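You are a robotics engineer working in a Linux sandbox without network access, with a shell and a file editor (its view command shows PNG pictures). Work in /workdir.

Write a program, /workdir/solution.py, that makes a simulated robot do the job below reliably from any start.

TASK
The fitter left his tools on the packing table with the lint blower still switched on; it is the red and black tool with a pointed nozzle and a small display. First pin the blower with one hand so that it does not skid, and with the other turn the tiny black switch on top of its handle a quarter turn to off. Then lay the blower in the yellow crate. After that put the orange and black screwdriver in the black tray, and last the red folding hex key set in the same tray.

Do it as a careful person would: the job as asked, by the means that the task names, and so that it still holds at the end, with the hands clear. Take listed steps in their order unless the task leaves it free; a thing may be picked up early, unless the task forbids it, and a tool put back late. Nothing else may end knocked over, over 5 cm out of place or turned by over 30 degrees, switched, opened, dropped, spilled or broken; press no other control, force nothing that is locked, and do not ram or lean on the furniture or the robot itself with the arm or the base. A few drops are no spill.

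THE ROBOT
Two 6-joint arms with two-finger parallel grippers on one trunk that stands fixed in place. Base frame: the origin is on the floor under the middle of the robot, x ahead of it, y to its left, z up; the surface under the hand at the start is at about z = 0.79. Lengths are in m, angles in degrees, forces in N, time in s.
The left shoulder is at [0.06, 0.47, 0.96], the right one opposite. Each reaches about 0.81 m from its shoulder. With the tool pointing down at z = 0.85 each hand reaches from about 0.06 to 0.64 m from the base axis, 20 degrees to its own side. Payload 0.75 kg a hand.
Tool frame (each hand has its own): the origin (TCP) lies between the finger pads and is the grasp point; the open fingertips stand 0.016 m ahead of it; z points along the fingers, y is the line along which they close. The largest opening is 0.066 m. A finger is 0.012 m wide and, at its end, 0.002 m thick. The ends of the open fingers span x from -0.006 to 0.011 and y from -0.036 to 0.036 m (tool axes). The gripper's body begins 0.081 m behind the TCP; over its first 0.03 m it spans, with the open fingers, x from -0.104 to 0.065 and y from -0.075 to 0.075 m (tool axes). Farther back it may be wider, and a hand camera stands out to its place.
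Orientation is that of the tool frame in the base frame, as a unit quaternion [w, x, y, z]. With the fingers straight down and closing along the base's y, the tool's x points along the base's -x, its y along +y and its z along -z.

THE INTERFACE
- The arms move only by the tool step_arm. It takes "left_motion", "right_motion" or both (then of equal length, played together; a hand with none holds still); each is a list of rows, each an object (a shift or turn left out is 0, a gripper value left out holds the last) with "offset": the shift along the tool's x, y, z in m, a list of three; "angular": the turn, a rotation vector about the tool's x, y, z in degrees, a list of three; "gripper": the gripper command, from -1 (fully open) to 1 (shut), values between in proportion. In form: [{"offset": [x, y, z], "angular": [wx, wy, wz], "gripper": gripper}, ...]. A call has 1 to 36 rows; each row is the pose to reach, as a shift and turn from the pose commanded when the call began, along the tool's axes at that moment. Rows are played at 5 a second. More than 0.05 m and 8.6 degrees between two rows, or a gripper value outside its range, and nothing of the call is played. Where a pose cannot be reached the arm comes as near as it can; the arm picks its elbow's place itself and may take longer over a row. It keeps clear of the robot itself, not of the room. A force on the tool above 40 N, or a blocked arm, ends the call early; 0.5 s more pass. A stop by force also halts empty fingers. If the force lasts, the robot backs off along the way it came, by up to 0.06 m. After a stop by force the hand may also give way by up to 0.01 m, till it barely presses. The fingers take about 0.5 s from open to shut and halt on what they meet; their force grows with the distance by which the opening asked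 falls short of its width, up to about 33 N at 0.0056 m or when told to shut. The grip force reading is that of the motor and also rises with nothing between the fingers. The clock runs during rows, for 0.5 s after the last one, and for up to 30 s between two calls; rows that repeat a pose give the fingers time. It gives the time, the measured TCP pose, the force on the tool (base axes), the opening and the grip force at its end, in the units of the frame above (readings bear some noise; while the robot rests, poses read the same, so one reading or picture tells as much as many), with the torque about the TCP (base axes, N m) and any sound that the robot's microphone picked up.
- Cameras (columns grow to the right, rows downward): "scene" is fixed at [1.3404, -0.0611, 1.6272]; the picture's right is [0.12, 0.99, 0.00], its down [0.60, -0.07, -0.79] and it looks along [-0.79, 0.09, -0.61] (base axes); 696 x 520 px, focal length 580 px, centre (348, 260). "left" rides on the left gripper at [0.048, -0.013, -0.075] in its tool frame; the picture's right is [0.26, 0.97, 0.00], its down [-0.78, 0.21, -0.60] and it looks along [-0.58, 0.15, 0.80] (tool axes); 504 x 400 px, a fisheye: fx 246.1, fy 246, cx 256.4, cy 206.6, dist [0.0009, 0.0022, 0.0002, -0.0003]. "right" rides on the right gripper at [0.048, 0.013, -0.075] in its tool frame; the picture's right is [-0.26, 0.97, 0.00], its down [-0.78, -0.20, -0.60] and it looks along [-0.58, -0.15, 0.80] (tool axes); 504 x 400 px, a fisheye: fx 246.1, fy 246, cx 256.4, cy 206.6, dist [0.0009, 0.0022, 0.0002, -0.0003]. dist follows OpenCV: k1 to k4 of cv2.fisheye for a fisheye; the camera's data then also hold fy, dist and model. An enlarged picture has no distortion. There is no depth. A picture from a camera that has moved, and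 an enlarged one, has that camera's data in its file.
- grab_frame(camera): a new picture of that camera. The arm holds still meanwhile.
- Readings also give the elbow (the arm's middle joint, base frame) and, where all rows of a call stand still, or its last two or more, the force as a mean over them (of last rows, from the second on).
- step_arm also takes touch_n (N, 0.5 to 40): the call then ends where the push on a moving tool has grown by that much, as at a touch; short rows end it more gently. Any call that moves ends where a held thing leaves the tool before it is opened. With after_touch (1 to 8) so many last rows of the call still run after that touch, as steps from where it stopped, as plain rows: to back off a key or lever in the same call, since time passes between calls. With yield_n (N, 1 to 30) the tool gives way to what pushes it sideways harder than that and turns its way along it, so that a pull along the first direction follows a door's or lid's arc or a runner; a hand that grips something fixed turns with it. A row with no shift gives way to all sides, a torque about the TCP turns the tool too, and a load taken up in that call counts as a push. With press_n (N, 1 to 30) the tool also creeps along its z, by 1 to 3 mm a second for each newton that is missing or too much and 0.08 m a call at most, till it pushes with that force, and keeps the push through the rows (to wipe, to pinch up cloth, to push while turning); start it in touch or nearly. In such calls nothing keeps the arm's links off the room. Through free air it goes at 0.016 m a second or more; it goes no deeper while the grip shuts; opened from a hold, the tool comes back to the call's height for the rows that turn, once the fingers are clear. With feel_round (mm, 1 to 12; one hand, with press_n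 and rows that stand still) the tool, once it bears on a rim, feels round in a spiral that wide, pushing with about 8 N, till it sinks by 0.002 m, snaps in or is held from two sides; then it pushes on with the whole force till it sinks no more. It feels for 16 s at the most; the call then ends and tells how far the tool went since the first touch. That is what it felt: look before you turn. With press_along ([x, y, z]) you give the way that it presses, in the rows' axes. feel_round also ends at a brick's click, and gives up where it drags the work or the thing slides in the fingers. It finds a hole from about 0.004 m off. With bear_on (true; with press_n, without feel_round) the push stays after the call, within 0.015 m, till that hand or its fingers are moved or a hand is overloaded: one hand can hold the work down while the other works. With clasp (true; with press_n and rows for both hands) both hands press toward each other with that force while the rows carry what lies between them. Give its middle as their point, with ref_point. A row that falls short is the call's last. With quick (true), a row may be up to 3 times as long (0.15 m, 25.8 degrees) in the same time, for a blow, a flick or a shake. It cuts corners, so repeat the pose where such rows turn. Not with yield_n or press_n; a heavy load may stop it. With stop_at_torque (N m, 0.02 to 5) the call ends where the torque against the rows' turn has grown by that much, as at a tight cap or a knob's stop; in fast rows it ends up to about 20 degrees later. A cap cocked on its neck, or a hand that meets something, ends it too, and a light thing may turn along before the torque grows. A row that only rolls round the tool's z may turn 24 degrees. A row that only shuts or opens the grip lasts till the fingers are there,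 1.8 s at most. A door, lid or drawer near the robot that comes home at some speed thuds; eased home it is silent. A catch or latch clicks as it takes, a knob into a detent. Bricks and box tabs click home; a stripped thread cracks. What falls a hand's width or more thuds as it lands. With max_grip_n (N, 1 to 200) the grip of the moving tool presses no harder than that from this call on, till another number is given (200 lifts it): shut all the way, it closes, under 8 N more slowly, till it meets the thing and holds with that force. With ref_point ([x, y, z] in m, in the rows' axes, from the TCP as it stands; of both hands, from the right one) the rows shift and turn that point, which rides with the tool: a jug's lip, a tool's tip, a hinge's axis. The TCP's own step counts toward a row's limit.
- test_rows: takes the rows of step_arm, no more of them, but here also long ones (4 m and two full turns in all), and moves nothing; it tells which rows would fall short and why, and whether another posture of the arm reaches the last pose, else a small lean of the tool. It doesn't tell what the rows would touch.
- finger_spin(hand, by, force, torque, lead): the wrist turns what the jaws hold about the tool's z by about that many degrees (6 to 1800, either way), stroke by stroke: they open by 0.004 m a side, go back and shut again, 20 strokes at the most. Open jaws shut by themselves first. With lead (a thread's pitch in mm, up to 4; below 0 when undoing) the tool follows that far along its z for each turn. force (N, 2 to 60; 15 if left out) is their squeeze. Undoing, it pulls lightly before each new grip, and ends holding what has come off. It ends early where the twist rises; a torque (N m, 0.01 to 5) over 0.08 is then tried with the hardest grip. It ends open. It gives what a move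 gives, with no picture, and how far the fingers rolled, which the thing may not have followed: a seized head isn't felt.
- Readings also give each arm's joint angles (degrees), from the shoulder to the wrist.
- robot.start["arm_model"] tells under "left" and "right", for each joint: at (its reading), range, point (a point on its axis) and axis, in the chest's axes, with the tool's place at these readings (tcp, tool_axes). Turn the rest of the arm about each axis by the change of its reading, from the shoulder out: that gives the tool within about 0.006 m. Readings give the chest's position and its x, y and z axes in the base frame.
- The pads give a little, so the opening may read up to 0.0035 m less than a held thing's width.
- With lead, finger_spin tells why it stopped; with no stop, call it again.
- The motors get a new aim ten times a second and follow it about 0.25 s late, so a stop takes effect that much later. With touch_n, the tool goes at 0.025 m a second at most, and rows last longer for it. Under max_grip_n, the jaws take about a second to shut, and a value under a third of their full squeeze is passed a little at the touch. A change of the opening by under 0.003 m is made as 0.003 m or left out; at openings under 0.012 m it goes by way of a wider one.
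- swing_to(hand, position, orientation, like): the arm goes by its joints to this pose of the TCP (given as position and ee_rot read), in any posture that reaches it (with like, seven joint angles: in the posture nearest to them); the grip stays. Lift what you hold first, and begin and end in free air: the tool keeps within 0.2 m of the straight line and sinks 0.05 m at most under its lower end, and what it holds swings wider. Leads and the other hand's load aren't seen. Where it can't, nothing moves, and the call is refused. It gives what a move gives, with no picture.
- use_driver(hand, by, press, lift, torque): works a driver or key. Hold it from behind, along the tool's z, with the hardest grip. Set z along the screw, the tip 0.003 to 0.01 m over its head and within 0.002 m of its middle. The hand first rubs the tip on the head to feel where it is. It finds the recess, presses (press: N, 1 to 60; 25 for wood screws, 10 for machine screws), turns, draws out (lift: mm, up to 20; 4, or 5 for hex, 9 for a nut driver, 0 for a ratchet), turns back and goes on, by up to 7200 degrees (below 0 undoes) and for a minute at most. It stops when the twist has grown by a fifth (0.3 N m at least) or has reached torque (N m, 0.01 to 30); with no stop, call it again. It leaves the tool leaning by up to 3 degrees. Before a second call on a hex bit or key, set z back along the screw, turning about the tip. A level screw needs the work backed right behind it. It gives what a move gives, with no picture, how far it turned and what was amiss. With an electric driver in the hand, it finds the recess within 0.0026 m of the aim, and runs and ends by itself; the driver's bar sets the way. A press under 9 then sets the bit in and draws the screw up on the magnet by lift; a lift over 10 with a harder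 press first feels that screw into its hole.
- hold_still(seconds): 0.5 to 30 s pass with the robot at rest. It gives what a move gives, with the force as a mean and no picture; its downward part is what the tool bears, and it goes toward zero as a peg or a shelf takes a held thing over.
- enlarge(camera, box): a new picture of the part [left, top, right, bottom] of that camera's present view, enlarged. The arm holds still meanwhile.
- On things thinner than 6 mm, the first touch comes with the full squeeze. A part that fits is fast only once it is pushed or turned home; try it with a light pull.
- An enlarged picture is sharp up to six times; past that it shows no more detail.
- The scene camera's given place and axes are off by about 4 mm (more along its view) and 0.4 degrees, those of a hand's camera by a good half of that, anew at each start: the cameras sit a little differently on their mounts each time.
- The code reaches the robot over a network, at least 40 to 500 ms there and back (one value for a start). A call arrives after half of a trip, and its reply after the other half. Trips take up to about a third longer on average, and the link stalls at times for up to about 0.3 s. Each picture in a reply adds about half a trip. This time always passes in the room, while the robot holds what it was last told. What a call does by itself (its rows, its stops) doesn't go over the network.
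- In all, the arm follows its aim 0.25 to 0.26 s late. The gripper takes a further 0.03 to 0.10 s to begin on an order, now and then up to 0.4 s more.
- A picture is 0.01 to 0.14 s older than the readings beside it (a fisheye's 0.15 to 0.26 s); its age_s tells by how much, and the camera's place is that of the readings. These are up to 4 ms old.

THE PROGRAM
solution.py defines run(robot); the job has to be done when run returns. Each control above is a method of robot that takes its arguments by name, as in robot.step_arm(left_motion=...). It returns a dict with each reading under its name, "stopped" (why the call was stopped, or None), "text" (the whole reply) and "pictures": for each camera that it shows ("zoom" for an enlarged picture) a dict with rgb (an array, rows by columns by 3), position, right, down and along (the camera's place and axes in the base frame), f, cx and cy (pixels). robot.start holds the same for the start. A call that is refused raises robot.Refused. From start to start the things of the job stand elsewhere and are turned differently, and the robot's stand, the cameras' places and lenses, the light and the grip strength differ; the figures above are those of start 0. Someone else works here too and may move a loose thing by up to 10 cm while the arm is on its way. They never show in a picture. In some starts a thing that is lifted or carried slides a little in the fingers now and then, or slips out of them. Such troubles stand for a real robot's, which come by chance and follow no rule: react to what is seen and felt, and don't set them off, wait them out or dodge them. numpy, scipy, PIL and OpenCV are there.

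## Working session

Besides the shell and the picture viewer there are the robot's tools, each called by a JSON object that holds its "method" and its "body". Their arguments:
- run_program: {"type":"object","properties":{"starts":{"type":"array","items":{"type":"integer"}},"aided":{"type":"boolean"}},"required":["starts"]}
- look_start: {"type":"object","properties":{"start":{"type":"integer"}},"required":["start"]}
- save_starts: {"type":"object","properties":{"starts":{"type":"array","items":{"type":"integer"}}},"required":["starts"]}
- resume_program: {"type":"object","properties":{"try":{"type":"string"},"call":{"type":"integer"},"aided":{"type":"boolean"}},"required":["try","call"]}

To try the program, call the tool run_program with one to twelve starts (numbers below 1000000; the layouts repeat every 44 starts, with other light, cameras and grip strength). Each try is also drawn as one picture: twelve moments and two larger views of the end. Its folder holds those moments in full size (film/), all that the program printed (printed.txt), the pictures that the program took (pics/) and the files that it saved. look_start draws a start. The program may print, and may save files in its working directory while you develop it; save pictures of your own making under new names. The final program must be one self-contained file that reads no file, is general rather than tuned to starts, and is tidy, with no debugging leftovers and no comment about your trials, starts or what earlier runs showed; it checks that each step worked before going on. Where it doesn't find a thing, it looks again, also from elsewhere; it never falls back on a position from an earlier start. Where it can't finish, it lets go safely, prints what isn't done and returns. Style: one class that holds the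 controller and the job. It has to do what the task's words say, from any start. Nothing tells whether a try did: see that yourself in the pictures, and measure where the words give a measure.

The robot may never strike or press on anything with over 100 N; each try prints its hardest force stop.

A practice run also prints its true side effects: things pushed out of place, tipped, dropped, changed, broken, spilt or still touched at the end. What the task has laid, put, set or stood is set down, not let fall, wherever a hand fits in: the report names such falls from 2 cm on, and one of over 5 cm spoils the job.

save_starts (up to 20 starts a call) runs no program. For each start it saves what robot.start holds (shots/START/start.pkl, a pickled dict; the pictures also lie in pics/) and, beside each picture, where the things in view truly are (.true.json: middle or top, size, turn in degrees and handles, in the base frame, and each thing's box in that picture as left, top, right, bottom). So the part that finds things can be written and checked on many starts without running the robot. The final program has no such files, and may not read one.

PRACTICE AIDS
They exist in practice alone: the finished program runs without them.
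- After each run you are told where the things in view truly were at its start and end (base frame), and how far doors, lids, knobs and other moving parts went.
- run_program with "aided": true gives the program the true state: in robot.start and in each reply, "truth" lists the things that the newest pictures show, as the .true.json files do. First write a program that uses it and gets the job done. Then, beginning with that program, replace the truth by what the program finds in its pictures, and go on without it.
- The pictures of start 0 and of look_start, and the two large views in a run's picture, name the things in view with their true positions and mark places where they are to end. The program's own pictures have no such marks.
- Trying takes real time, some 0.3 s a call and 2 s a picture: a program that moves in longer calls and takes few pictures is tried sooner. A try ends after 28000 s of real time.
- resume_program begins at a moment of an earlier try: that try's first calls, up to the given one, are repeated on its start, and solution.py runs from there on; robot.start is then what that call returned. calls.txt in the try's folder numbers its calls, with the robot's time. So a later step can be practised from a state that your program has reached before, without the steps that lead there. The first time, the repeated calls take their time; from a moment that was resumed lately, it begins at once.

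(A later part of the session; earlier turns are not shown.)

{"method": "resume_program", "body": {"try": "021_start1", "call": 20, "aided": true}}

```text
start 1: the program ran to its end; ended at 404 s after 173 calls; force stops 0; side effects: none; picture: runs/024_start1/film.png
truly, at the start (base frame, m): lint blower middle [0.464, 0.063, 0.807], turned -31.0 degrees; lint blower switch middle [0.393, 0.105, 0.835], turned to 90.0 degrees (shut 0.0, open 90.0); steamed yarn crate top [0.515, 0.399, 0.794], turned -88.0 degrees; cross screwdriver middle [0.343, -0.519, 0.805], turned 103.0 degrees; condensate tray top [0.511, -0.538, 0.794], turned -89.0 degrees; hex key set middle [0.685, -0.243, 0.804], turned -138.0 degrees
truly, at the end (base frame, m): lint blower middle [0.529, 0.378, 0.811], turned -89.0 degrees; lint blower switch middle [0.529, 0.461, 0.839], turned to 0.0 degrees (shut 0.0, open 90.0); steamed yarn crate top [0.515, 0.4, 0.794], turned -89.0 degrees; cross screwdriver middle [0.541, -0.537, 0.809], turned 76.0 degrees; condensate tray top [0.51, -0.538, 0.794], turned -89.0 degrees; hex key set middle [0.501, -0.492, 0.808], turned -104.0 degrees
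truly, parts that move: lint blower switch turns from 0 (shut) to 90 (open) degrees: 90 at the start, -0 to 90 on the way, 0 at the end
Trying again: the left hand did not get down to its place.
Trying again: the blower slipped out of the left hand.
Done.
t404
```

```bash
cd /workdir && awk '/plan_switch/{c++} c==1' runs/023_start33/log.txt | grep -v "1000.0\|crate" | cut -c1-165 | head -24; echo; awk '/switch_off\/pin/{exit} 1' runs/024_start1/log.txt | grep -v "1000.0\|crate\|approach" | cut -c1-165 | tail -n +4 | head -44
```

```text
   plan_switch 63.2 [17 -9 49][35 20 368][-82 0 63][0 0 225]
   plan_transfer right blower 57.4 [-15 0 22][9 -21 204]
   plan_transfer left blower 7.4 [-106 0 20][0 -22 0]
   plan_transfer left blower 9.1 [-60 0 20][0 -30 0]
   plan_transfer right blower 19.6 [-106 0 20][9 21 156]
   plan_transfer right blower 20.5 [-60 0 20][9 21 156]
   plan_transfer right blower 22.1 [62 0 20][9 -21 24]
14 t151.8 switch_off/arrange/grasp/park/travel/move R 12 [151 -239 1077][-5 2 69] F[2 2 -8] Tz0.02 w65.9/0  err[0.8 0.7 -2.9]
15 t155.8 switch_off/arrange/grasp/approach/travel/move L 15 [448 34 906][-15 -16 -43] F[-13 14 0] Tz-0.03 w61.7/0  err[0.4 1.1 0.2]
   recognise #16 blower [554.6 -78.2 314.8 -0.6] tilt[0.9 -0.7] m0.91 v1.00 err[-0.4 -2.2 -0.2]
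17 t158.9 switch_off/arrange/grasp/approach/go/move L 7 [470 8 848][-15 -17 -45] F[-14 18 2] Tz0.07 w61.7/0  err[1.5 0.2 0.7]
   recognise #18 blower [553.5 -78.2 314.6 -0.7] tilt[0.9 -0.5] m0.96 v1.00 err[-1.5 -2.2 -0.4]
   recognise #20 blower [553.4 -78.1 314.6 -0.6] tilt[0.8 -0.5] m0.96 v1.00 err[-1.6 -2.1 -0.4]
21 t164.2 switch_off/arrange/grasp/settle/move L 7 [480 -2 814][-15 -17 -45] F[-17 18 2] Tz0.04 w61.7/0  err[0.5 0.1 1.1]
22 t165.7 switch_off/arrange/grasp/set_fingers L 2 [480 -2 813][-15 -17 -45] F[-16 19 2] Tz-0.03 w38.0/21 
23 t170.2 switch_off/arrange/set_down/go/move L 18 [323 99 813][-15 -16 -46] F[10 -13 -8] Tz-0.01 w37.8/21  err[-2.2 4.0 -4.7]
24 t172.3 switch_off/arrange/set_down/move L 6 [325 93 813][-16 -16 -45] F[-7 8 12] Tz0.07 w37.8/21  err[0.2 -1.7 4.2]
25 t174.3 switch_off/arrange/set_down/set_fingers L 2 [324 93 812][-16 -16 -45] F[-3 3 -1] Tz-0.10 w47.9/0 
26 t177.4 switch_off/arrange/set_down/rise/go/move L 11 [323 92 921][-16 -15 -46] F[0 -1 -10] Tz-0.05 w47.9/0  err[-1.4 -1.5 -1.0]
27 t179.0 switch_off/arrange/set_down/set_fingers L 2 [323 92 922][-16 -15 -46] F[0 1 -9] Tz0.00 w65.9/0 
   recognise #28 blower [405.0 19.5 315.3 -0.7] tilt[0.9 -0.9] m0.93 v1.00 err[-1.0 -3.5 -0.7]

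10 t66.5 switch_off/locate/<genexpr>/look_at/park/travel/move L 13 [152 240 1077][5 2 -69] F[-0 0 -9] Tz0.03 w66.0/0  err[2.1 0.3 -3.4]
11 t69.9 switch_off/locate/<genexpr>/look_at/travel/move R 13 [371 -109 982][40 -35 49] F[0 -1 8] Tz0.00 w66.0/0  err[-2.1 -2.5 -7.6]
   recognise #12 blower [562.6 89.7 334.8 -0.6] tilt[0.1 3.0] m0.77 v1.00 err[17.6 -15.3 -1.2]
   recognise #13 blower [562.9 89.2 334.9 -0.9] tilt[0.2 3.0] m0.75 v1.00 err[17.9 -15.8 -1.1]
   plan_transfer left blower 46.2 [-27 0 22][12 -27 24]
   plan_transfer left blower 39.7 [-106 0 20][12 27 -24]
   plan_transfer left blower 27.7 [-60 0 20][3 7 -24]
14 t78.5 switch_off/arrange/grasp/park/travel/move R 13 [146 -238 1077][-4 3 69] F[2 0 -8] Tz0.04 w66.0/0  err[-3.8 1.8 -2.8]
   recognise #16 blower [545.0 111.6 337.3 1.6] tilt[0.3 3.1] m0.96 v0.90 err[0.0 6.6 1.3]
   recognise #18 blower [545.7 112.5 337.4 2.8] tilt[-0.6 2.9] m0.95 v0.99 err[0.7 7.5 1.4]
   recognise #20 blower [545.7 112.5 337.4 2.8] tilt[-0.5 2.9] m0.95 v0.99 err[0.7 7.5 1.4]
21 t92.2 switch_off/arrange/grasp/settle/move L 8 [495 133 830][3 4 -46] F[-21 14 17] Tz0.09 w61.9/0  err[5.0 -2.7 15.4]
!! the left hand did not get down to its place
22 t95.3 recover/withdraw/rise/go/move L 11 [494 134 955][-2 -2 -46] F[5 -4 -5] Tz0.02 w61.9/0  err[-1.8 1.4 -5.4]
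23 t98.5 switch_off/locate/<genexpr>/look_at/park/travel/move L 12 [150 241 1077][4 1 -69] F[1 -0 -10] Tz-0.05 w66.0/0  err[-0.5 0.8 -2.7]
24 t101.9 switch_off/locate/<genexpr>/look_at/travel/move R 13 [366 -102 987][41 -35 51] F[-4 -2 4] Tz-0.01 w66.0/0  err[-1.0 -1.0 -2.8]
   recognise #25 blower [565.1 89.6 334.2 2.0] tilt[-0.6 3.1] m0.78 v1.00 err[18.1 -13.4 -0.8]
   recognise #26 blower [564.9 87.9 334.6 0.8] tilt[-0.1 3.1] m0.77 v1.00 err[17.9 -15.1 -0.4]
   plan_transfer left blower 46.9 [-15 0 22][15 -34 24]
   plan_transfer left blower 30.9 [-106 0 20][9 21 -24]
   plan_transfer left blower 31.8 [-60 0 20][3 7 -24]
27 t110.7 switch_off/arrange/grasp/park/travel/move R 13 [144 -238 1079][-4 3 69] F[1 0 -8] Tz-0.01 w66.0/0  err[-5.9 1.8 -1.1]
   recognise #29 blower [548.2 110.6 337.2 1.3] tilt[0.4 2.9] m0.94 v0.97 err[1.2 7.6 2.2]
   recognise #31 blower [548.5 111.0 337.3 4.3] tilt[0.3 2.7] m0.92 v0.99 err[1.5 8.0 2.3]
   recognise #33 blower [548.4 111.0 337.3 4.6] tilt[0.3 2.8] m0.93 v0.99 err[1.4 8.0 2.3]
34 t123.9 switch_off/arrange/grasp/settle/move L 7 [450 152 815][13 14 -47] F[-16 12 2] Tz-0.06 w61.9/0  err[-0.3 0.5 -0.7]
35 t125.8 switch_off/arrange/grasp/set_fingers L 2 [451 154 814][13 14 -47] F[-11 11 4] Tz0.00 w39.1/33 
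36 t129.3 switch_off/arrange/set_down/go/move L 14 [328 93 815][18 7 -69] F[16 -21 -4] Tz0.19 w39.1/32  err[3.2 -2.5 -1.3]
37 t131.5 switch_off/arrange/set_down/move L 6 [328 93 814][17 6 -69] F[4 -2 17] Tz0.00 w39.1/32  err[3.6 -2.5 6.8]
38 t132.7 switch_off/arrange/set_down/set_fingers L 2 [326 93 809][18 7 -69] F[8 -7 14] Tz0.04 w48.6/0 
39 t135.7 switch_off/arrange/set_down/rise/go/move L 11 [324 94 916][18 7 -70] F[-1 2 -10] Tz0.00 w49.0/0  err[-2.5 0.1 -3.1]
40 t137.1 switch_off/arrange/set_down/set_fingers L 2 [324 93 918][18 7 -70] F[-2 4 -9] Tz-0.05 w66.0/0 
   recognise #41 blower [383.9 -4.3 300.4 2.8] tilt[0.6 2.1] m0.95 v1.00 err[3.9 8.7 2.4]
   recognise #43 blower [384.2 -4.8 300.4 3.6] tilt[0.9 2.3] m0.94 v1.00 err[4.2 8.2 2.4]
   plan_switch 4.0 [23 -7 47][25 43 398][-82 0 63][0 0 45]
44 t146.0 switch_off/park/travel/move L 10 [149 241 1081][4 1 -69] F[1 -1 -10] Tz-0.01 w66.0/0  err[-0.9 0.9 0.8]
```

```bash
cd /workdir && cat build.sh && wc -l src/* solution.py && cat src/a_geometry.py
```

```text
#!/bin/bash
cd /workdir; cat src/*.py > solution.py; [ "$1" = final ] || cat dev/tail.py >> solution.py; python -c "import ast;ast.parse(open('solution.py').read())"; wc -l solution.py
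   201 src/a_geometry.py
   132 src/b_things.py
   231 src/c_sight.py
   784 src/d_job.py
  1414 solution.py
  2762 total
"""Switch off the lint blower and lay it in the crate, then put the screwdriver and the hex keys in the tray.

Lengths are in metres and angles in degrees. A hand's pose is (x, y, z, tilt about x, tilt about y, yaw),
all zero angles being fingers down. A thing's place is (x, y, yaw, height above the table, pitch).
"""
import itertools
from collections import Counter
from functools import partial
from types import SimpleNamespace

import cv2
import numpy as np
from scipy.spatial.transform import Rotation

TABLE = 0.79
UP = np.array([0.0, 0.0, 1.0])


# ---------------------------------------------------------------- geometry

def turn(vectors):
    """Rotation matrices for rotation vectors."""
    vectors = np.asarray(vectors, float)
    return Rotation.from_rotvec(vectors.reshape(-1, 3), degrees=True).as_matrix().reshape(vectors.shape + (3,))


def spin(angles, axis=2):
    """Rotation matrices about one of the coordinate axes."""
    return turn(np.multiply.outer(angles, np.eye(3)[axis]))


def wrap(angle, period=360.0):
    return (angle + period / 2) % period - period / 2


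def ramp(value, low, high):
    return np.clip((value - low) / (high - low), 0, 1)


def length(vectors):
    return np.linalg.norm(vectors, axis=-1)


def grid(*values):
    """All combinations of the values, one to a row."""
    return np.array(list(itertools.product(*values)), float)


def block(x0, x1, y0, y1, z0, z1, radius=0):
    """Points that span a box with rounded edges, given in millimetres."""
    ways = grid((0, 1), (0, 1), (0, 1))[1:] if radius else np.ones((1, 3))
    middle = np.array([x0 + x1, y0 + y1, z0 + z1]) / 2
    corner = np.array([x1 - x0, y1 - y0, z1 - z0]) / 2 - radius + radius * ways / length(ways)[:, None]
    return np.vstack([middle + corner * sign for sign in grid((-1, 1), (-1, 1), (-1, 1))]) / 1000


def barrel(*rings):
    """Points that span a round body along x, given as rings (x, height, radius) in millimetres."""
    a = np.linspace(0, 2 * np.pi, 12, endpoint=False)
    return np.vstack([np.c_[np.full(12, x), r * np.cos(a), z + r * np.sin(a)] for x, z, r in rings]) / 1000


def wires(corners, spacing=0.014):
    """Points along the edges of a solid whose eight corners are ordered like those of a block."""
    edges = [(corners[i], corners[i | bit]) for i in range(8) for bit in (1, 2, 4) if not i & bit]
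    points = np.vstack([np.linspace(a, b, int(length(b - a) / spacing) + 2) for a, b in edges])
    return np.unique(points.round(4), axis=0)


def solid(corners, position=np.zeros(3), axes=np.eye(3)):
    """The box round some points, carried to a position and turned: its middle, axes and half sizes."""
    low, high = corners.min(0), corners.max(0)
    return position + axes @ (low + high) / 2, axes, (high - low) / 2


def clearance(points, solids):
    """How near each set of points comes to any of the solids."""
    gap = np.full(points.shape[:-2], 1.0)
    low, high = points.reshape(-1, 3).min(0), points.reshape(-1, 3).max(0)
    for middle, axes, half in solids:
        if length(middle - np.clip(middle, low, high)) < length(half) + 0.06:
            beyond = np.abs((points - middle) @ axes) - half
            gap = np.minimum(gap, (length(np.maximum(beyond, 0)) + np.minimum(beyond.max(-1), 0)).min(-1))
    return gap


# ---------------------------------------------------------------- the arms

SHOULDER = {'left': np.array([0.06, 0.47, 0.96]), 'right': np.array([0.06, -0.47, 0.96])}
UPPER_ARM, FOREARM, HAND = 0.3059, 0.3, 0.1997
SHORT_REACH, EASY_REACH, FULL_REACH, BENT_ELBOW = 0.535, 0.572, 0.594, 58
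FINGERS_DOWN = np.diag([-1.0, 1.0, -1.0])
FLANGE = np.array([[0.0, 0.0, 1.0], [0.0, 1.0, 0.0], [-1.0, 0.0, 0.0]])
WIDEST, EMPTY, LEEWAY, FINGERTIP = 0.066, 0.004, 0.01, 0.017
PALM = [block(-28, 22, -75, 75, -118, -81), block(-104, -55, -25, 25, -140, -81),
        block(45, 65, -26, 26, -100, -75), block(-30, 30, -30, 30, -230, -118)]
FINGER = np.array([[-22, 7, -76], [-0.5, 0, 17], [-22, 36, -76], [-0.5, 2, 17],
                   [27, 2, -76], [7.5, 0, 17], [27, 37, -76], [7.5, 2, 17]]) / 1000
PALM_POINTS = np.vstack([wires(corners) for corners in PALM])


def fingers(opening):
    return [(FINGER + [0, opening / 2, 0]) * [1, side, 1] for side in (-1, 1)]


def finger_points(opening):
    return np.vstack([wires(corners) for corners in fingers(opening)])


def attitude(poses):
    """The tool's axes at these poses."""
    return turn(poses[..., 3:] * [1, 1, 0]) @ spin(poses[..., 5]) @ FINGERS_DOWN


def pointing(poses):
    """The direction of the fingers at these poses."""
    tilt = np.radians(poses[..., 3:5])
    sine = np.sinc(length(tilt) / np.pi)
    return np.stack([-sine * tilt[..., 1], sine * tilt[..., 0], -np.cos(length(tilt))], -1)


def leaning(angle, towards):
    """The change of pose that points the fingers by an angle towards a compass direction."""
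    angle, towards = np.broadcast_arrays(angle, np.radians(towards))
    zero = np.zeros(angle.shape)
    return np.stack([zero, zero, zero, angle * np.sin(towards), -angle * np.cos(towards), zero], -1)


def shifted(poses, offset):
    return np.concatenate([poses[..., :3] + offset, poses[..., 3:]], -1)


def carried(points, poses):
    """Where points given in the tool's frame lie at each of the poses."""
    return poses[..., None, :3] + points @ np.swapaxes(attitude(poses), -1, -2)


def bearing(hand, poses):
    return np.degrees(np.arctan2(poses[..., 1] - SHOULDER[hand][1], poses[..., 0] - SHOULDER[hand][0]))


def unwound(hand, poses):
    """The same poses with the yaw that the wrist reaches without passing its stop."""
    poses = np.array(poses, float)
    poses[..., 5] = bearing(hand, poses) + wrap(poses[..., 5] - bearing(hand, poses))
    return poses


def as_pose(hand, position, axes):
    across = np.cross(-UP, axes[:, 2])
    tilt = across / max(length(across), 1e-9) * np.degrees(np.arctan2(length(across), -axes[2, 2]))
    level = turn(tilt).T @ axes @ FINGERS_DOWN
    return unwound(hand, np.r_[position, tilt[:2], np.degrees(np.arctan2(level[1, 0], level[0, 0]))])


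def arm_joints(hand, poses):
    """Swivel, shoulder and elbow angles, and the wrist's distance from the shoulder."""
    wrist = poses[..., :3] - HAND * pointing(poses) - SHOULDER[hand]
    span = length(wrist)
    elbow = np.arccos(np.clip((span ** 2 - UPPER_ARM ** 2 - FOREARM ** 2) / (2 * UPPER_ARM * FOREARM), -1, 1))
    shoulder = -np.arcsin(wrist[..., 2] / span) - np.arctan2(FOREARM * np.sin(elbow),
                                                             UPPER_ARM + FOREARM * np.cos(elbow))
    return np.degrees(np.stack([np.arctan2(wrist[..., 1], wrist[..., 0]), shoulder, elbow], -1)), span


def joints(hand, poses):
    """All six joint angles."""
    arm = arm_joints(hand, poses)[0]
    forearm = spin(arm[..., 0]) @ spin(arm[..., 1] + arm[..., 2], 1)
    wrist = np.swapaxes(forearm, -1, -2) @ attitude(poses) @ FLANGE.T
    angles = np.stack([np.arctan2(wrist[..., 1, 0], -wrist[..., 2, 0]), np.arccos(np.clip(wrist[..., 0, 0], -1, 1)),
                       np.arctan2(wrist[..., 0, 1], wrist[..., 0, 2])], -1)
    return np.concatenate([arm, np.degrees(angles)], -1)


def tool_at(hand, q):
    """The tool's position and axes for six joint angles."""
    upper = spin(q[0]) @ spin(q[1], 1)
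    forearm = upper @ spin(q[2], 1)
    axes = forearm @ spin(q[3], 0) @ spin(q[4], 1) @ spin(q[5], 0) @ FLANGE
    return SHOULDER[hand] + UPPER_ARM * upper[:, 0] + FOREARM * forearm[:, 0] + HAND * axes[:, 2], axes


def within_reach(hand, poses, reach):
    """The poses, leant along the arm as little as brings them into its range, and that lean (inf if none does)."""
    leans = np.arange(-24, 45.0)
    arm, span = arm_joints(hand, poses[..., None, :] + leaning(leans, bearing(hand, poses)[..., None]))
    room = np.minimum(reach - span, 0.003 * (arm[..., 1] + 97))
    spare = np.minimum(room / (np.abs(np.gradient(room, axis=-1)) + 1e-9), 1)
    needed = np.where(room > 0, np.maximum(np.abs(leans) - spare, 0), np.inf)
    lean = np.nan_to_num(needed.min(-1), posinf=0) * np.sign(leans[needed.argmin(-1)])
    return poses + leaning(lean, bearing(hand, poses)), needed.min(-1)


def joint_lag(poses, hand):
    """How far each joint rests behind its command after turning backward (first row) or forward (second)."""
    radius = length(poses[:2] - SHOULDER[hand][:2])
    return np.array([[-0.15, 0.4 - 4.85 * radius, -0.4, -0.1, -0.5, -0.2],
                     [0.15, 1.35 - 2.1 * radius, 0.6, 0.3, 0.2, 0.2]])
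```

```bash
cd /workdir && cat src/b_things.py
```

```text
# ---------------------------------------------------------------- the things

DARK, RED, ORANGE, YELLOW, PALE, SEEN = range(6)
ANY = -1
SWITCH_X, SWITCH_TOP, SWITCH_GRIP = -0.0825, 0.06, 0.063
ON, OFF, MARK_RADIUS = 45, 135, 0.0055
PIN_POINT = np.array([0.012, 0.0, 0.036])
BINS = ('crate', 'tray')
FLOOR = 0.004


def tool_shape(parts, bulk, grip, slack, width, reach=FULL_REACH):
    """A tool: its looks as (colour, points, layer), the blocks it fills, where and how wide it is gripped, and how
    far an arm may stretch with its weight."""
    return SimpleNamespace(parts=parts, bulk=bulk, grip=grip, slack=slack, width=width, reach=reach, period=360,
                           grain=0.0035, points=np.vstack([wires(corners) for corners in bulk]))


def on_its_side(shape, angle):
    """A tool that has rolled over by a quarter turn."""
    axes = spin(angle, 0).T
    middle, _, half = solid(shape.bulk[0] @ axes)
    shift = [0, -middle[1], half[2] - middle[2]]
    return tool_shape([(colour, points @ axes + shift, 0) for colour, points, _ in shape.parts],
                      [corners @ axes + shift for corners in shape.bulk],
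                      (shape.grip[0], 2 * half[2] - 0.013), shape.slack, 2 * half[1], shape.reach)


def bin_shape(colour, x, y, height, grain):
    """An open box with a rim, by its half sizes and height in millimetres."""
    parts = [(colour, block(-x, x, -y, y, height - 9.5, height), 1),
             (colour, block(8 - x, x - 8, 8 - y, y - 8, 0, height - 9.5), 0)]
    walls = [block(-x, x, y - 15, y, 0, height), block(-x, x, -y, 15 - y, 0, height),
             block(x - 15, x, -y, y, 0, height), block(-x, 15 - x, -y, y, 0, height)]
    return SimpleNamespace(parts=parts, bulk=walls, period=180, grain=grain, inside=np.array([x - 15, y - 15]) / 1000,
                           height=height / 1000)


SHAPES = {
    'crate': bin_shape(YELLOW, 208, 138, 100, 0.009),
    'tray': bin_shape(DARK, 132.5, 97.5, 60, 0.006),
    'blower': tool_shape(
        [(RED, block(-44.5, 38.5, -28, 28, 0, 34, 9), 0), (DARK, block(-122.5, -39.5, -19, 19, 0, 30, 7), 0),
         (DARK, barrel((38.5, 17, 14), (122, 17, 5.5)), 0), (ANY, block(-28, 22, 24, 31, 8, 24), 0),
         (DARK, block(-28, 23, -14, 14, 34, 36), 1), (ANY, block(-25, 19.5, -10.4, 10.4, 36, 36.1), 2),
         (ANY, block(-90, -75, -7.5, 7.5, 30, 60), 1)],
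        [block(-44.5, 38.5, -28, 28, 0, 36), block(-122.5, -44.5, -19, 19, 0, 30), block(38.5, 122, -10, 10, 5, 29),
         block(-90, -75, -8, 8, 30, 60)], grip=(-0.015, 0.022), slack=(0, -0.012, 0.012), width=0.056,
        reach=0.538),
    'screwdriver': tool_shape(
        [(ORANGE, barrel((-102, 17.5, 8), (-97, 17, 15.5), (-88, 16.5, 17)), 0),
         (ANY, barrel((-88, 16.5, 17), (-74, 16, 17)), 0),
         (DARK, barrel((-74, 16, 17), (-38, 13.5, 16), (-32, 13, 14.5)), 0),
         (ANY, barrel((-32, 13, 14.5), (-22, 12.5, 13)), 0),
         (ORANGE, barrel((-22, 12.5, 13), (-3, 11.5, 13), (1, 11, 4.5)), 0),
         (PALE, barrel((3, 11, 2.8), (84, 6, 2.8)), 0), (DARK, barrel((88, 6, 2.5), (99, 5, 2.5), (102, 5, 1)), 0)],
        [block(-102, 0, -17, 17, 0, 32), block(0, 102, -7, 7, 0, 14)], grip=(-0.055, 0.021), slack=(0,),
        width=0.032),
    'hex key set': tool_shape(
        [(RED, block(-52.3, 52.3, 14.6, 18, 0, 28, 1.4), 0), (RED, block(-52.3, 52.3, -18, -14.6, 0, 28, 1.4), 0),
         (ANY, block(-48, 48, -14.6, 14.6, 4, 25), 0), (YELLOW, block(-44, 34, -12.5, -4.5, 22, 26, 2), 1)],
        [block(-52.5, 52.5, -18, 18, 0, 28)], grip=(0.0, 0.022), slack=(0, -0.02, 0.02), width=0.036),
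}
SIDES = {name: [on_its_side(SHAPES[name], angle) for angle in angles]
         for name, angles in {'blower': (90, -90), 'screwdriver': (), 'hex key set': (90,)}.items()}
BLOWER_ENDS = [tool_shape(SHAPES['blower'].parts, SHAPES['blower'].bulk, (along, 0.02), (0,), width)
               for along, width in ((-0.106, 0.038), (-0.06, 0.038), (0.062, 0.023))]


def against(shape, background):
    """A shape whose parts in the colour of the background count for nothing."""
    parts = [(ANY if colour == background else colour, points, layer) for colour, points, layer in shape.parts]
    return SimpleNamespace(**{**vars(shape), 'parts': parts})


def origin(places):
    return np.stack([places[..., 0], places[..., 1], TABLE + places[..., 3]], -1)


def lie(places):
    """A thing's axes at these places."""
    return spin(places[..., 2]) @ spin(places[..., 4], 1)


def propped(place):
    """Whether a thing rests on a rim or on another thing."""
    return place[3] > 0.03 or abs(place[4]) > 6


def pose_on(places, relative):
    """The hand's poses for poses given in a thing's own frame."""
    position = origin(places) + (lie(places) @ relative[..., :3, None])[..., 0]
    tilt = relative[..., 3:5] + np.multiply.outer(places[..., 4], [0, 1])
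    tilt = (spin(places[..., 2])[..., :2, :2] @ tilt[..., None])[..., 0]
    return np.concatenate([position, tilt, (places[..., 2] + relative[..., 5])[..., None]], -1)


def hold_on(place, pose, squared=True):
    """The hand's pose in a thing's frame after the fingers have shut on it, which centres it and may square it."""
    axes = attitude(pose)
    along, _, height = (pose[:3] - origin(place)) @ lie(place)
    yaw = pose[5] - place[2]
    yaw = wrap(yaw - squared * wrap(yaw, 180))
    return np.r_[along, 0, height, 0, -place[4], yaw] + leaning(np.degrees(np.arctan2(-axes[2, 0], -axes[2, 2])), yaw)


def place_under(pose, hold):
    """The place on the table straight beneath a held thing."""
    axes = attitude(pose) @ attitude(hold).T
    return np.r_[(pose[:3] - axes @ hold[:3])[:2], np.degrees(np.arctan2(axes[1, 0], axes[0, 0])), 0, 0]


def in_hand(points, hold):
    """A held thing's points in the tool's frame."""
    return (points - hold[:3]) @ attitude(hold)


def bulk_of(shape, place):
    """The boxes that a thing fills, drawn out downward so that nothing seems to fit under it."""
    return [solid(np.vstack([corners, corners - 0.03 * UP]), origin(place), lie(place)) for corners in shape.bulk]


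def bulk_of_hand(pose, opening):
    return [solid(corners, pose[:3], attitude(pose)) for corners in PALM + fingers(opening)]


def posed(points, place, pivot=None):
    """Where a thing's points lie. Two more values in its place tilt them about a pivot, as a tilted hand sees them."""
    points = origin(place)[..., None, :] + points @ np.swapaxes(lie(place), -1, -2)
    return points if pivot is None else pivot + (points - pivot) @ turn([place[5], place[6], 0]).T
```

```bash
cd /workdir && cat src/c_sight.py
```

```text
# ---------------------------------------------------------------- sight

def colour_maps(rgb):
    """For each pixel, how much it is of each colour, with the brightest grey taken for white."""
    rgb = cv2.GaussianBlur(rgb.astype(np.float32), (0, 0), 0.5)
    least = rgb.min(2)
    white = np.median(rgb[least >= (np.percentile(least, [88, 99]) * [1, 0.8]).max()], axis=0)
    hue, saturation, value = cv2.split(cv2.cvtColor(rgb / np.maximum(white, 1), cv2.COLOR_RGB2HSV))
    hue = wrap(hue)
    vivid = ramp(saturation, 0.15, 0.42) * ramp(saturation * value, 0.07, 0.18)
    return np.dstack([ramp(value, 0.55, 0.2) * (1 - vivid),
                      vivid * ramp(hue, -35, -25) * ramp(hue, 29, 21),
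                      vivid * ramp(hue, 14, 19) * ramp(hue, 40, 34),
                      vivid * ramp(hue, 34, 40) * ramp(hue, 75, 65),
                      ramp(value, 0.2, 0.55) * (1 - vivid),
                      np.ones_like(hue)]).astype(np.float32)


def make_view(picture, pivot=None):
    """A picture with its camera. A hand's camera is tilted somewhat about the pivot, its tool point."""
    view = SimpleNamespace(
        position=np.array(picture['position']), pivot=pivot,
        axes=np.array([picture['right'], picture['down'], picture['along']]),
        focal=np.array([picture['f'], picture.get('fy', picture['f'])]),
        centre=np.array([picture['cx'], picture['cy']]) - 0.5,
        lens=np.r_[picture['dist'][::-1], 1.0] if picture.get('model') == 'fisheye' else None,
        rgb=picture['rgb'], maps=colour_maps(picture['rgb']))
    if view.lens is not None:
        rows, columns = np.indices(view.maps.shape[:2])
        view.maps[np.hypot(columns - view.centre[0], rows - view.centre[1]) > 1.08 * view.focal[0]] = 0
    return view


def project(view, points):
    x, y, z = np.moveaxis((points - view.position) @ view.axes.T, -1, 0)
    if view.lens is None:
        scale = 1 / np.maximum(z, 1e-3)
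    else:
        off = np.maximum(np.hypot(x, y), 1e-9)
        angle = np.arctan2(off, z)
        scale = angle * np.polyval(view.lens, angle ** 2) / off
    return np.stack([x * scale, y * scale], -1) * view.focal + view.centre


def hide(view, points, margin):
    """Marks what lies behind a convex body as not seen."""
    points = points[(points - view.position) @ view.axes[2] > 0]
    if len(points) > 2:
        hull = cv2.convexHull(project(view, points).astype(np.int32))
        hidden = cv2.fillConvexPoly(np.zeros(view.maps.shape[:2], np.uint8), hull, 1)
        view.maps[cv2.dilate(hidden, np.ones((2 * margin + 1,) * 2, np.uint8)) > 0] = 0


def sample(image, pixels):
    return np.dstack([cv2.remap(np.ascontiguousarray(image[..., k:k + 3]), pixels.astype(np.float32), None,
                                cv2.INTER_LINEAR) for k in range(0, image.shape[2], 3)])


def plan_view(view, middle, radius, step, height):
    """The colours of a square of a level plane, as if seen from straight above."""
    ticks = step * np.arange(-int(radius / step), int(radius / step) + 1)
    x, y = np.meshgrid(middle[0] + ticks, middle[1] + ticks)
    pixels = project(view, np.dstack([x, y, np.full_like(x, height)]))
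    return SimpleNamespace(maps=sample(view.maps, pixels), low=np.array([x[0, 0], y[0, 0]]), step=step,
                           height=height, eye=view.position, pivot=view.pivot)


def flatten(plan, points):
    """Where points show in a plan view."""
    rays = points - plan.eye
    flat = plan.eye[:2] + rays[..., :2] * (plan.height - plan.eye[2]) / np.minimum(rays[..., 2:], -0.01)
    return (flat - plan.low) / plan.step


def paint(plan, parts, place, pivot=None):
    """Which part shows at each pixel of a plan view, and each part's outline as indices into its points."""
    labels = np.full(plan.maps.shape[:2], -1, np.int16)
    placed = np.split(posed(np.vstack([part[1] for part in parts]), place, pivot),
                      np.cumsum([len(part[1]) for part in parts]))
    hulls = {}
    for i in sorted(range(len(parts)), key=lambda k: (parts[k][2], -length(placed[k].mean(0) - plan.eye))):
        flat = flatten(plan, placed[i])
        hull = cv2.convexHull(flat.astype(np.float32), returnPoints=False).ravel()
        cv2.fillConvexPoly(labels, np.round(flat[hull] * 16).astype(np.int32), i, shift=4)
        hulls[i] = hull, flat[hull]
    return labels, hulls


def outline(plan, parts, place):
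    """Points of a thing at which one colour should end in a plan view, with their normals and that colour."""
    labels, hulls = paint(plan, parts, place, plan.pivot)
    points, normals, owners = [], [], []
    for i, (hull, flat) in hulls.items():
        edges = np.roll(flat, -1, 0) - flat
        sizes = length(edges) + 1e-9
        ends = np.cumsum(sizes)
        at = np.arange(0, ends[-1], max(3, ends[-1] / 400))
        k = np.searchsorted(ends, at)
        share = ((ends[k] - at) / sizes[k])[:, None]
        points.append(parts[i][1][hull[k]] * share + parts[i][1][np.roll(hull, -1)[k]] * (1 - share))
        normals.append(edges[k, ::-1] * [1, -1] / sizes[k, None])
        owners.append(np.full(len(at), i))
    points, normals, owners = np.vstack(points), np.vstack(normals), np.concatenate(owners)
    flat = flatten(plan, posed(points, place, plan.pivot))
    colours = np.array([part[0] for part in parts] + [SEEN])
    inner, outer = (labels[tuple(np.clip(np.round(flat + d * normals), 0, len(labels) - 1).astype(int).T[::-1])]
                    for d in (-1.5, 2.0))
    layers = np.array([part[2] for part in parts] + [-1])
    vague = (colours[owners] == ANY) | (colours[outer] == ANY) & (layers[outer] >= layers[owners])
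    keep = (inner == owners) & (colours[outer] != colours[owners]) & ~vague
    return points[keep], flat[keep], normals[keep], colours[owners[keep]]


def edge_offsets(plan, flat, normals, colours, span):
    """How far along each normal its colour really ends, how sharply, if that is in sight, and if the colour goes on."""
    steps = np.arange(-span - 3, span + 4)
    profile = sample(plan.maps, flat[:, None] + steps[None, :, None] * normals[:, None])
    seen, each = profile[..., SEEN] > 0.99, np.arange(len(flat))
    windows = np.lib.stride_tricks.sliding_window_view
    fall = windows(profile[each, :, colours], 7, 1) @ np.array([1, 1, 1, 0, -1, -1, -1]) / 3
    fall, steps = fall * windows(seen, 7, 1).all(2), steps[3:-3]
    best = np.argmax(fall * (1 - 0.4 * np.abs(steps) / span), 1)
    peak = np.maximum(fall - 0.6 * fall[each, best, None], 0) * (np.abs(steps - steps[best, None]) <= 2)
    return (peak @ steps / (peak.sum(1) + 1e-9), fall[each, best], seen[:, span:span + 7].all(1),
            profile[each, :, colours].min(1) > 0.6)


def extent(shape):
    points = np.vstack([part[1] for part in shape.parts])
    return length(points[:, :2]).max(), points[:, 2].max()


def fit(view, shape, place):
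    """Draws a thing's outline onto the edges in a view, starting from a guess.

    Gives its place, the camera's tilt, the share of the visible outline that matches and the share that is visible.
    """
    radius, top = extent(shape)
    finest = max(0.0006, 0.8 * length(origin(place) - view.position) / view.focal[0], radius / 170)
    state = prior = np.r_[place[:4], place[4] * propped(place), 0, 0]
    leeway = (0.02, 12) if propped(place) else (0.012 if view.pivot is None else 0.005, 0.01)
    stiffness = 1 / np.array([0.015, 0.015, 15, *leeway, 3, 3]) ** 2
    nudges = np.diag([1e-4, 1e-4, 0.05, 1e-4, 0.05, 0.05, 0.05])
    for step, spans in ((max(finest, 0.0016, radius / 80), (12, 8, 5)), (finest, (7, 5, 4, 3, 3))):
        plan = plan_view(view, state, radius + top + 0.03, step, TABLE + place[3] + top / 2)
        for span in spans:
            points, flat, normals, colours = outline(plan, shape.parts, state)
            if len(points) < 15:
                return SimpleNamespace(place=state[:5], tilt=state[5:], match=0.0, visible=0.0)
            offsets, strength, seen, endless = edge_offsets(plan, flat, normals, colours, span)
            slopes = np.stack([((flatten(plan, posed(points, state + d, view.pivot)) - flat) * normals).sum(1) / d.sum()
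                               for d in nudges], 1)
            change, trust = np.zeros(7), 200 / len(points) * max(1, (step / 0.001) ** 2)
            for _ in range(4):
                weights = trust * ramp(strength, 0.15, 0.5) / (span ** 2 + ((offsets - slopes @ change) / 0.3) ** 2)
                change = np.linalg.solve((slopes.T * weights) @ slopes + np.diag(stiffness),
                                         (slopes.T * weights) @ offsets + stiffness * (prior - state))
            state = state + change
    main = shape.parts[0][0]
    seen &= ~(endless & (colours == DARK) & (main != DARK))
    misfit = 1 - ramp(strength, 0.15, 0.4) * ramp(np.abs(offsets - slopes @ change), 3, 1.5)
    misfit *= seen * np.where(np.isin(colours, (main, DARK)), 1, 0.5)
    worst = max(misfit[colours == c].sum() / (seen[colours == c].sum() + 1) for c in set(colours))
    sight = view.position - origin(state)
    return SimpleNamespace(place=state[:5], tilt=state[5:], match=1 - (misfit.sum() / max(seen.sum(), 1) + worst) / 2,
                           visible=seen.mean() * (sight[2] > 0.35 * length(sight)))


def fit_held(view, shape, pose, hold):
    """Draws a held thing's outline onto the edges in its hand's view. Gives the hold that this shows, and its match."""
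    level = shifted(hold, TABLE * UP)
    back = attitude(level) @ attitude(pose).T
    carried_back = {'position': level[:3] + back @ (view.position - pose[:3]), 'axes': view.axes @ back.T}
    found = fit(SimpleNamespace(**{**vars(view), **carried_back, 'pivot': level[:3]}), shape, np.zeros(5))
    return SimpleNamespace(hold=hold_on(found.place, level - np.r_[0, 0, 0, found.tilt, 0], squared=False),
                           match=found.match * (found.visible > 0.2))


def find_mark(view, place, tilt):
    """The white mark on the switch: its direction on the blower, the switch's middle as it implies, and its contrast."""
    steps = 0.0002 * np.arange(-80, 81)
    x, y = np.meshgrid(steps, steps)
    points = np.dstack([SWITCH_X + x, y, np.full_like(x, SWITCH_TOP)]).reshape(-1, 3)
    pixels = project(view, posed(points, np.r_[place, tilt], view.pivot)).reshape(x.shape + (2,))
    light = np.sqrt(sample(view.rgb, pixels).min(2).astype(np.float32) / 255)
    x, y = x[55:-55, 55:-55], y[55:-55, 55:-55]
    best = (-1.0, 0, None)
    for angle in range(0, 360, 5):
        way = spin(angle)[:2, :2]
        along, across = np.moveaxis(np.dstack([x, y]) @ way * 1000, -1, 0)
        patches = [(np.abs(along - a) < da) & (np.abs(across - b) < db)
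                   for a, da, b, db in ((0, 1.9, 0, 0.5), (0, 1.9, 1.7, 0.5), (0, 1.9, -1.7, 0.5), (-3.8, 0.8, 0, 1.5))]
        mark, *beside = [cv2.filter2D(light, -1, np.float32(patch) / patch.sum()) for patch in patches]
        middle_x, middle_y = steps - MARK_RADIUS * way[0, 0], steps - MARK_RADIUS * way[1, 0]
        contrast = (mark - np.max(beside, 0)) * (np.hypot(middle_x, middle_y[:, None]) < 0.005)
        _, score, _, (column, row) = cv2.minMaxLoc(contrast)
        best = max(best, (score, angle, (middle_x[column], middle_y[row])))
    return SimpleNamespace(contrast=best[0], angle=best[1], offset=np.array(best[2]))


def search(view, shape, low, high, rest=(0, 0), count=5):
    """The likeliest places, of a given height and pitch, within a rectangle: a thing's picture is matched at all yaws."""
    radius, top = extent(shape)
    colours = np.array([part[0] for part in shape.parts] + [SEEN])
    own = [colour for colour in (DARK, RED, ORANGE, YELLOW) if colour in colours]
    tile, radius = max(0.3 * (view.position[2] - TABLE), 0.08), radius + 0.6 * top + 5 * shape.grain
    peaks = []
    for middle in grid(*(np.arange(a + tile / 2, b + tile / 2, tile) for a, b in zip(low, high))):
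        window, plan = (plan_view(view, middle, r, shape.grain, TABLE + rest[0] + top / 2)
                        for r in (radius, radius + tile / 2))
        if plan.maps[..., colours[0]].sum() < 20:
            continue
        for yaw in range(0, shape.period, 10):
            painted = colours[paint(window, shape.parts, np.r_[middle, yaw, rest])[0]]
            score = 0
            for colour in own:
                mask, known = np.float32(painted == colour), np.float32((painted != ANY) | (colour != colours[0]))
                blurred = cv2.GaussianBlur(np.dstack([mask, known]), (0, 0), 3)
                kernel = (mask - blurred[..., 0] / (blurred[..., 1] + 1e-6)) * known
                match = cv2.matchTemplate(np.ascontiguousarray(plan.maps[..., colour]), kernel, cv2.TM_CCORR)
                score = score + np.minimum(match / ((kernel * mask).sum() + 1e-6), 1) / len(own)
            _, best, _, at = cv2.minMaxLoc(score)
            peaks.append((best, *(middle + plan.low - window.low + shape.grain * np.array(at)), yaw))
    places = []
    for _, x, y, yaw in sorted(peaks, reverse=True):
        apart = all(np.hypot(x - p[0], y - p[1]) > 0.03 or abs(wrap(yaw - p[2], shape.period)) > 25 for p in places)
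        if apart and len(places) < count and low[0] <= x <= high[0] and low[1] <= y <= high[1]:
            places.append(np.r_[x, y, yaw, rest])
    return places
```

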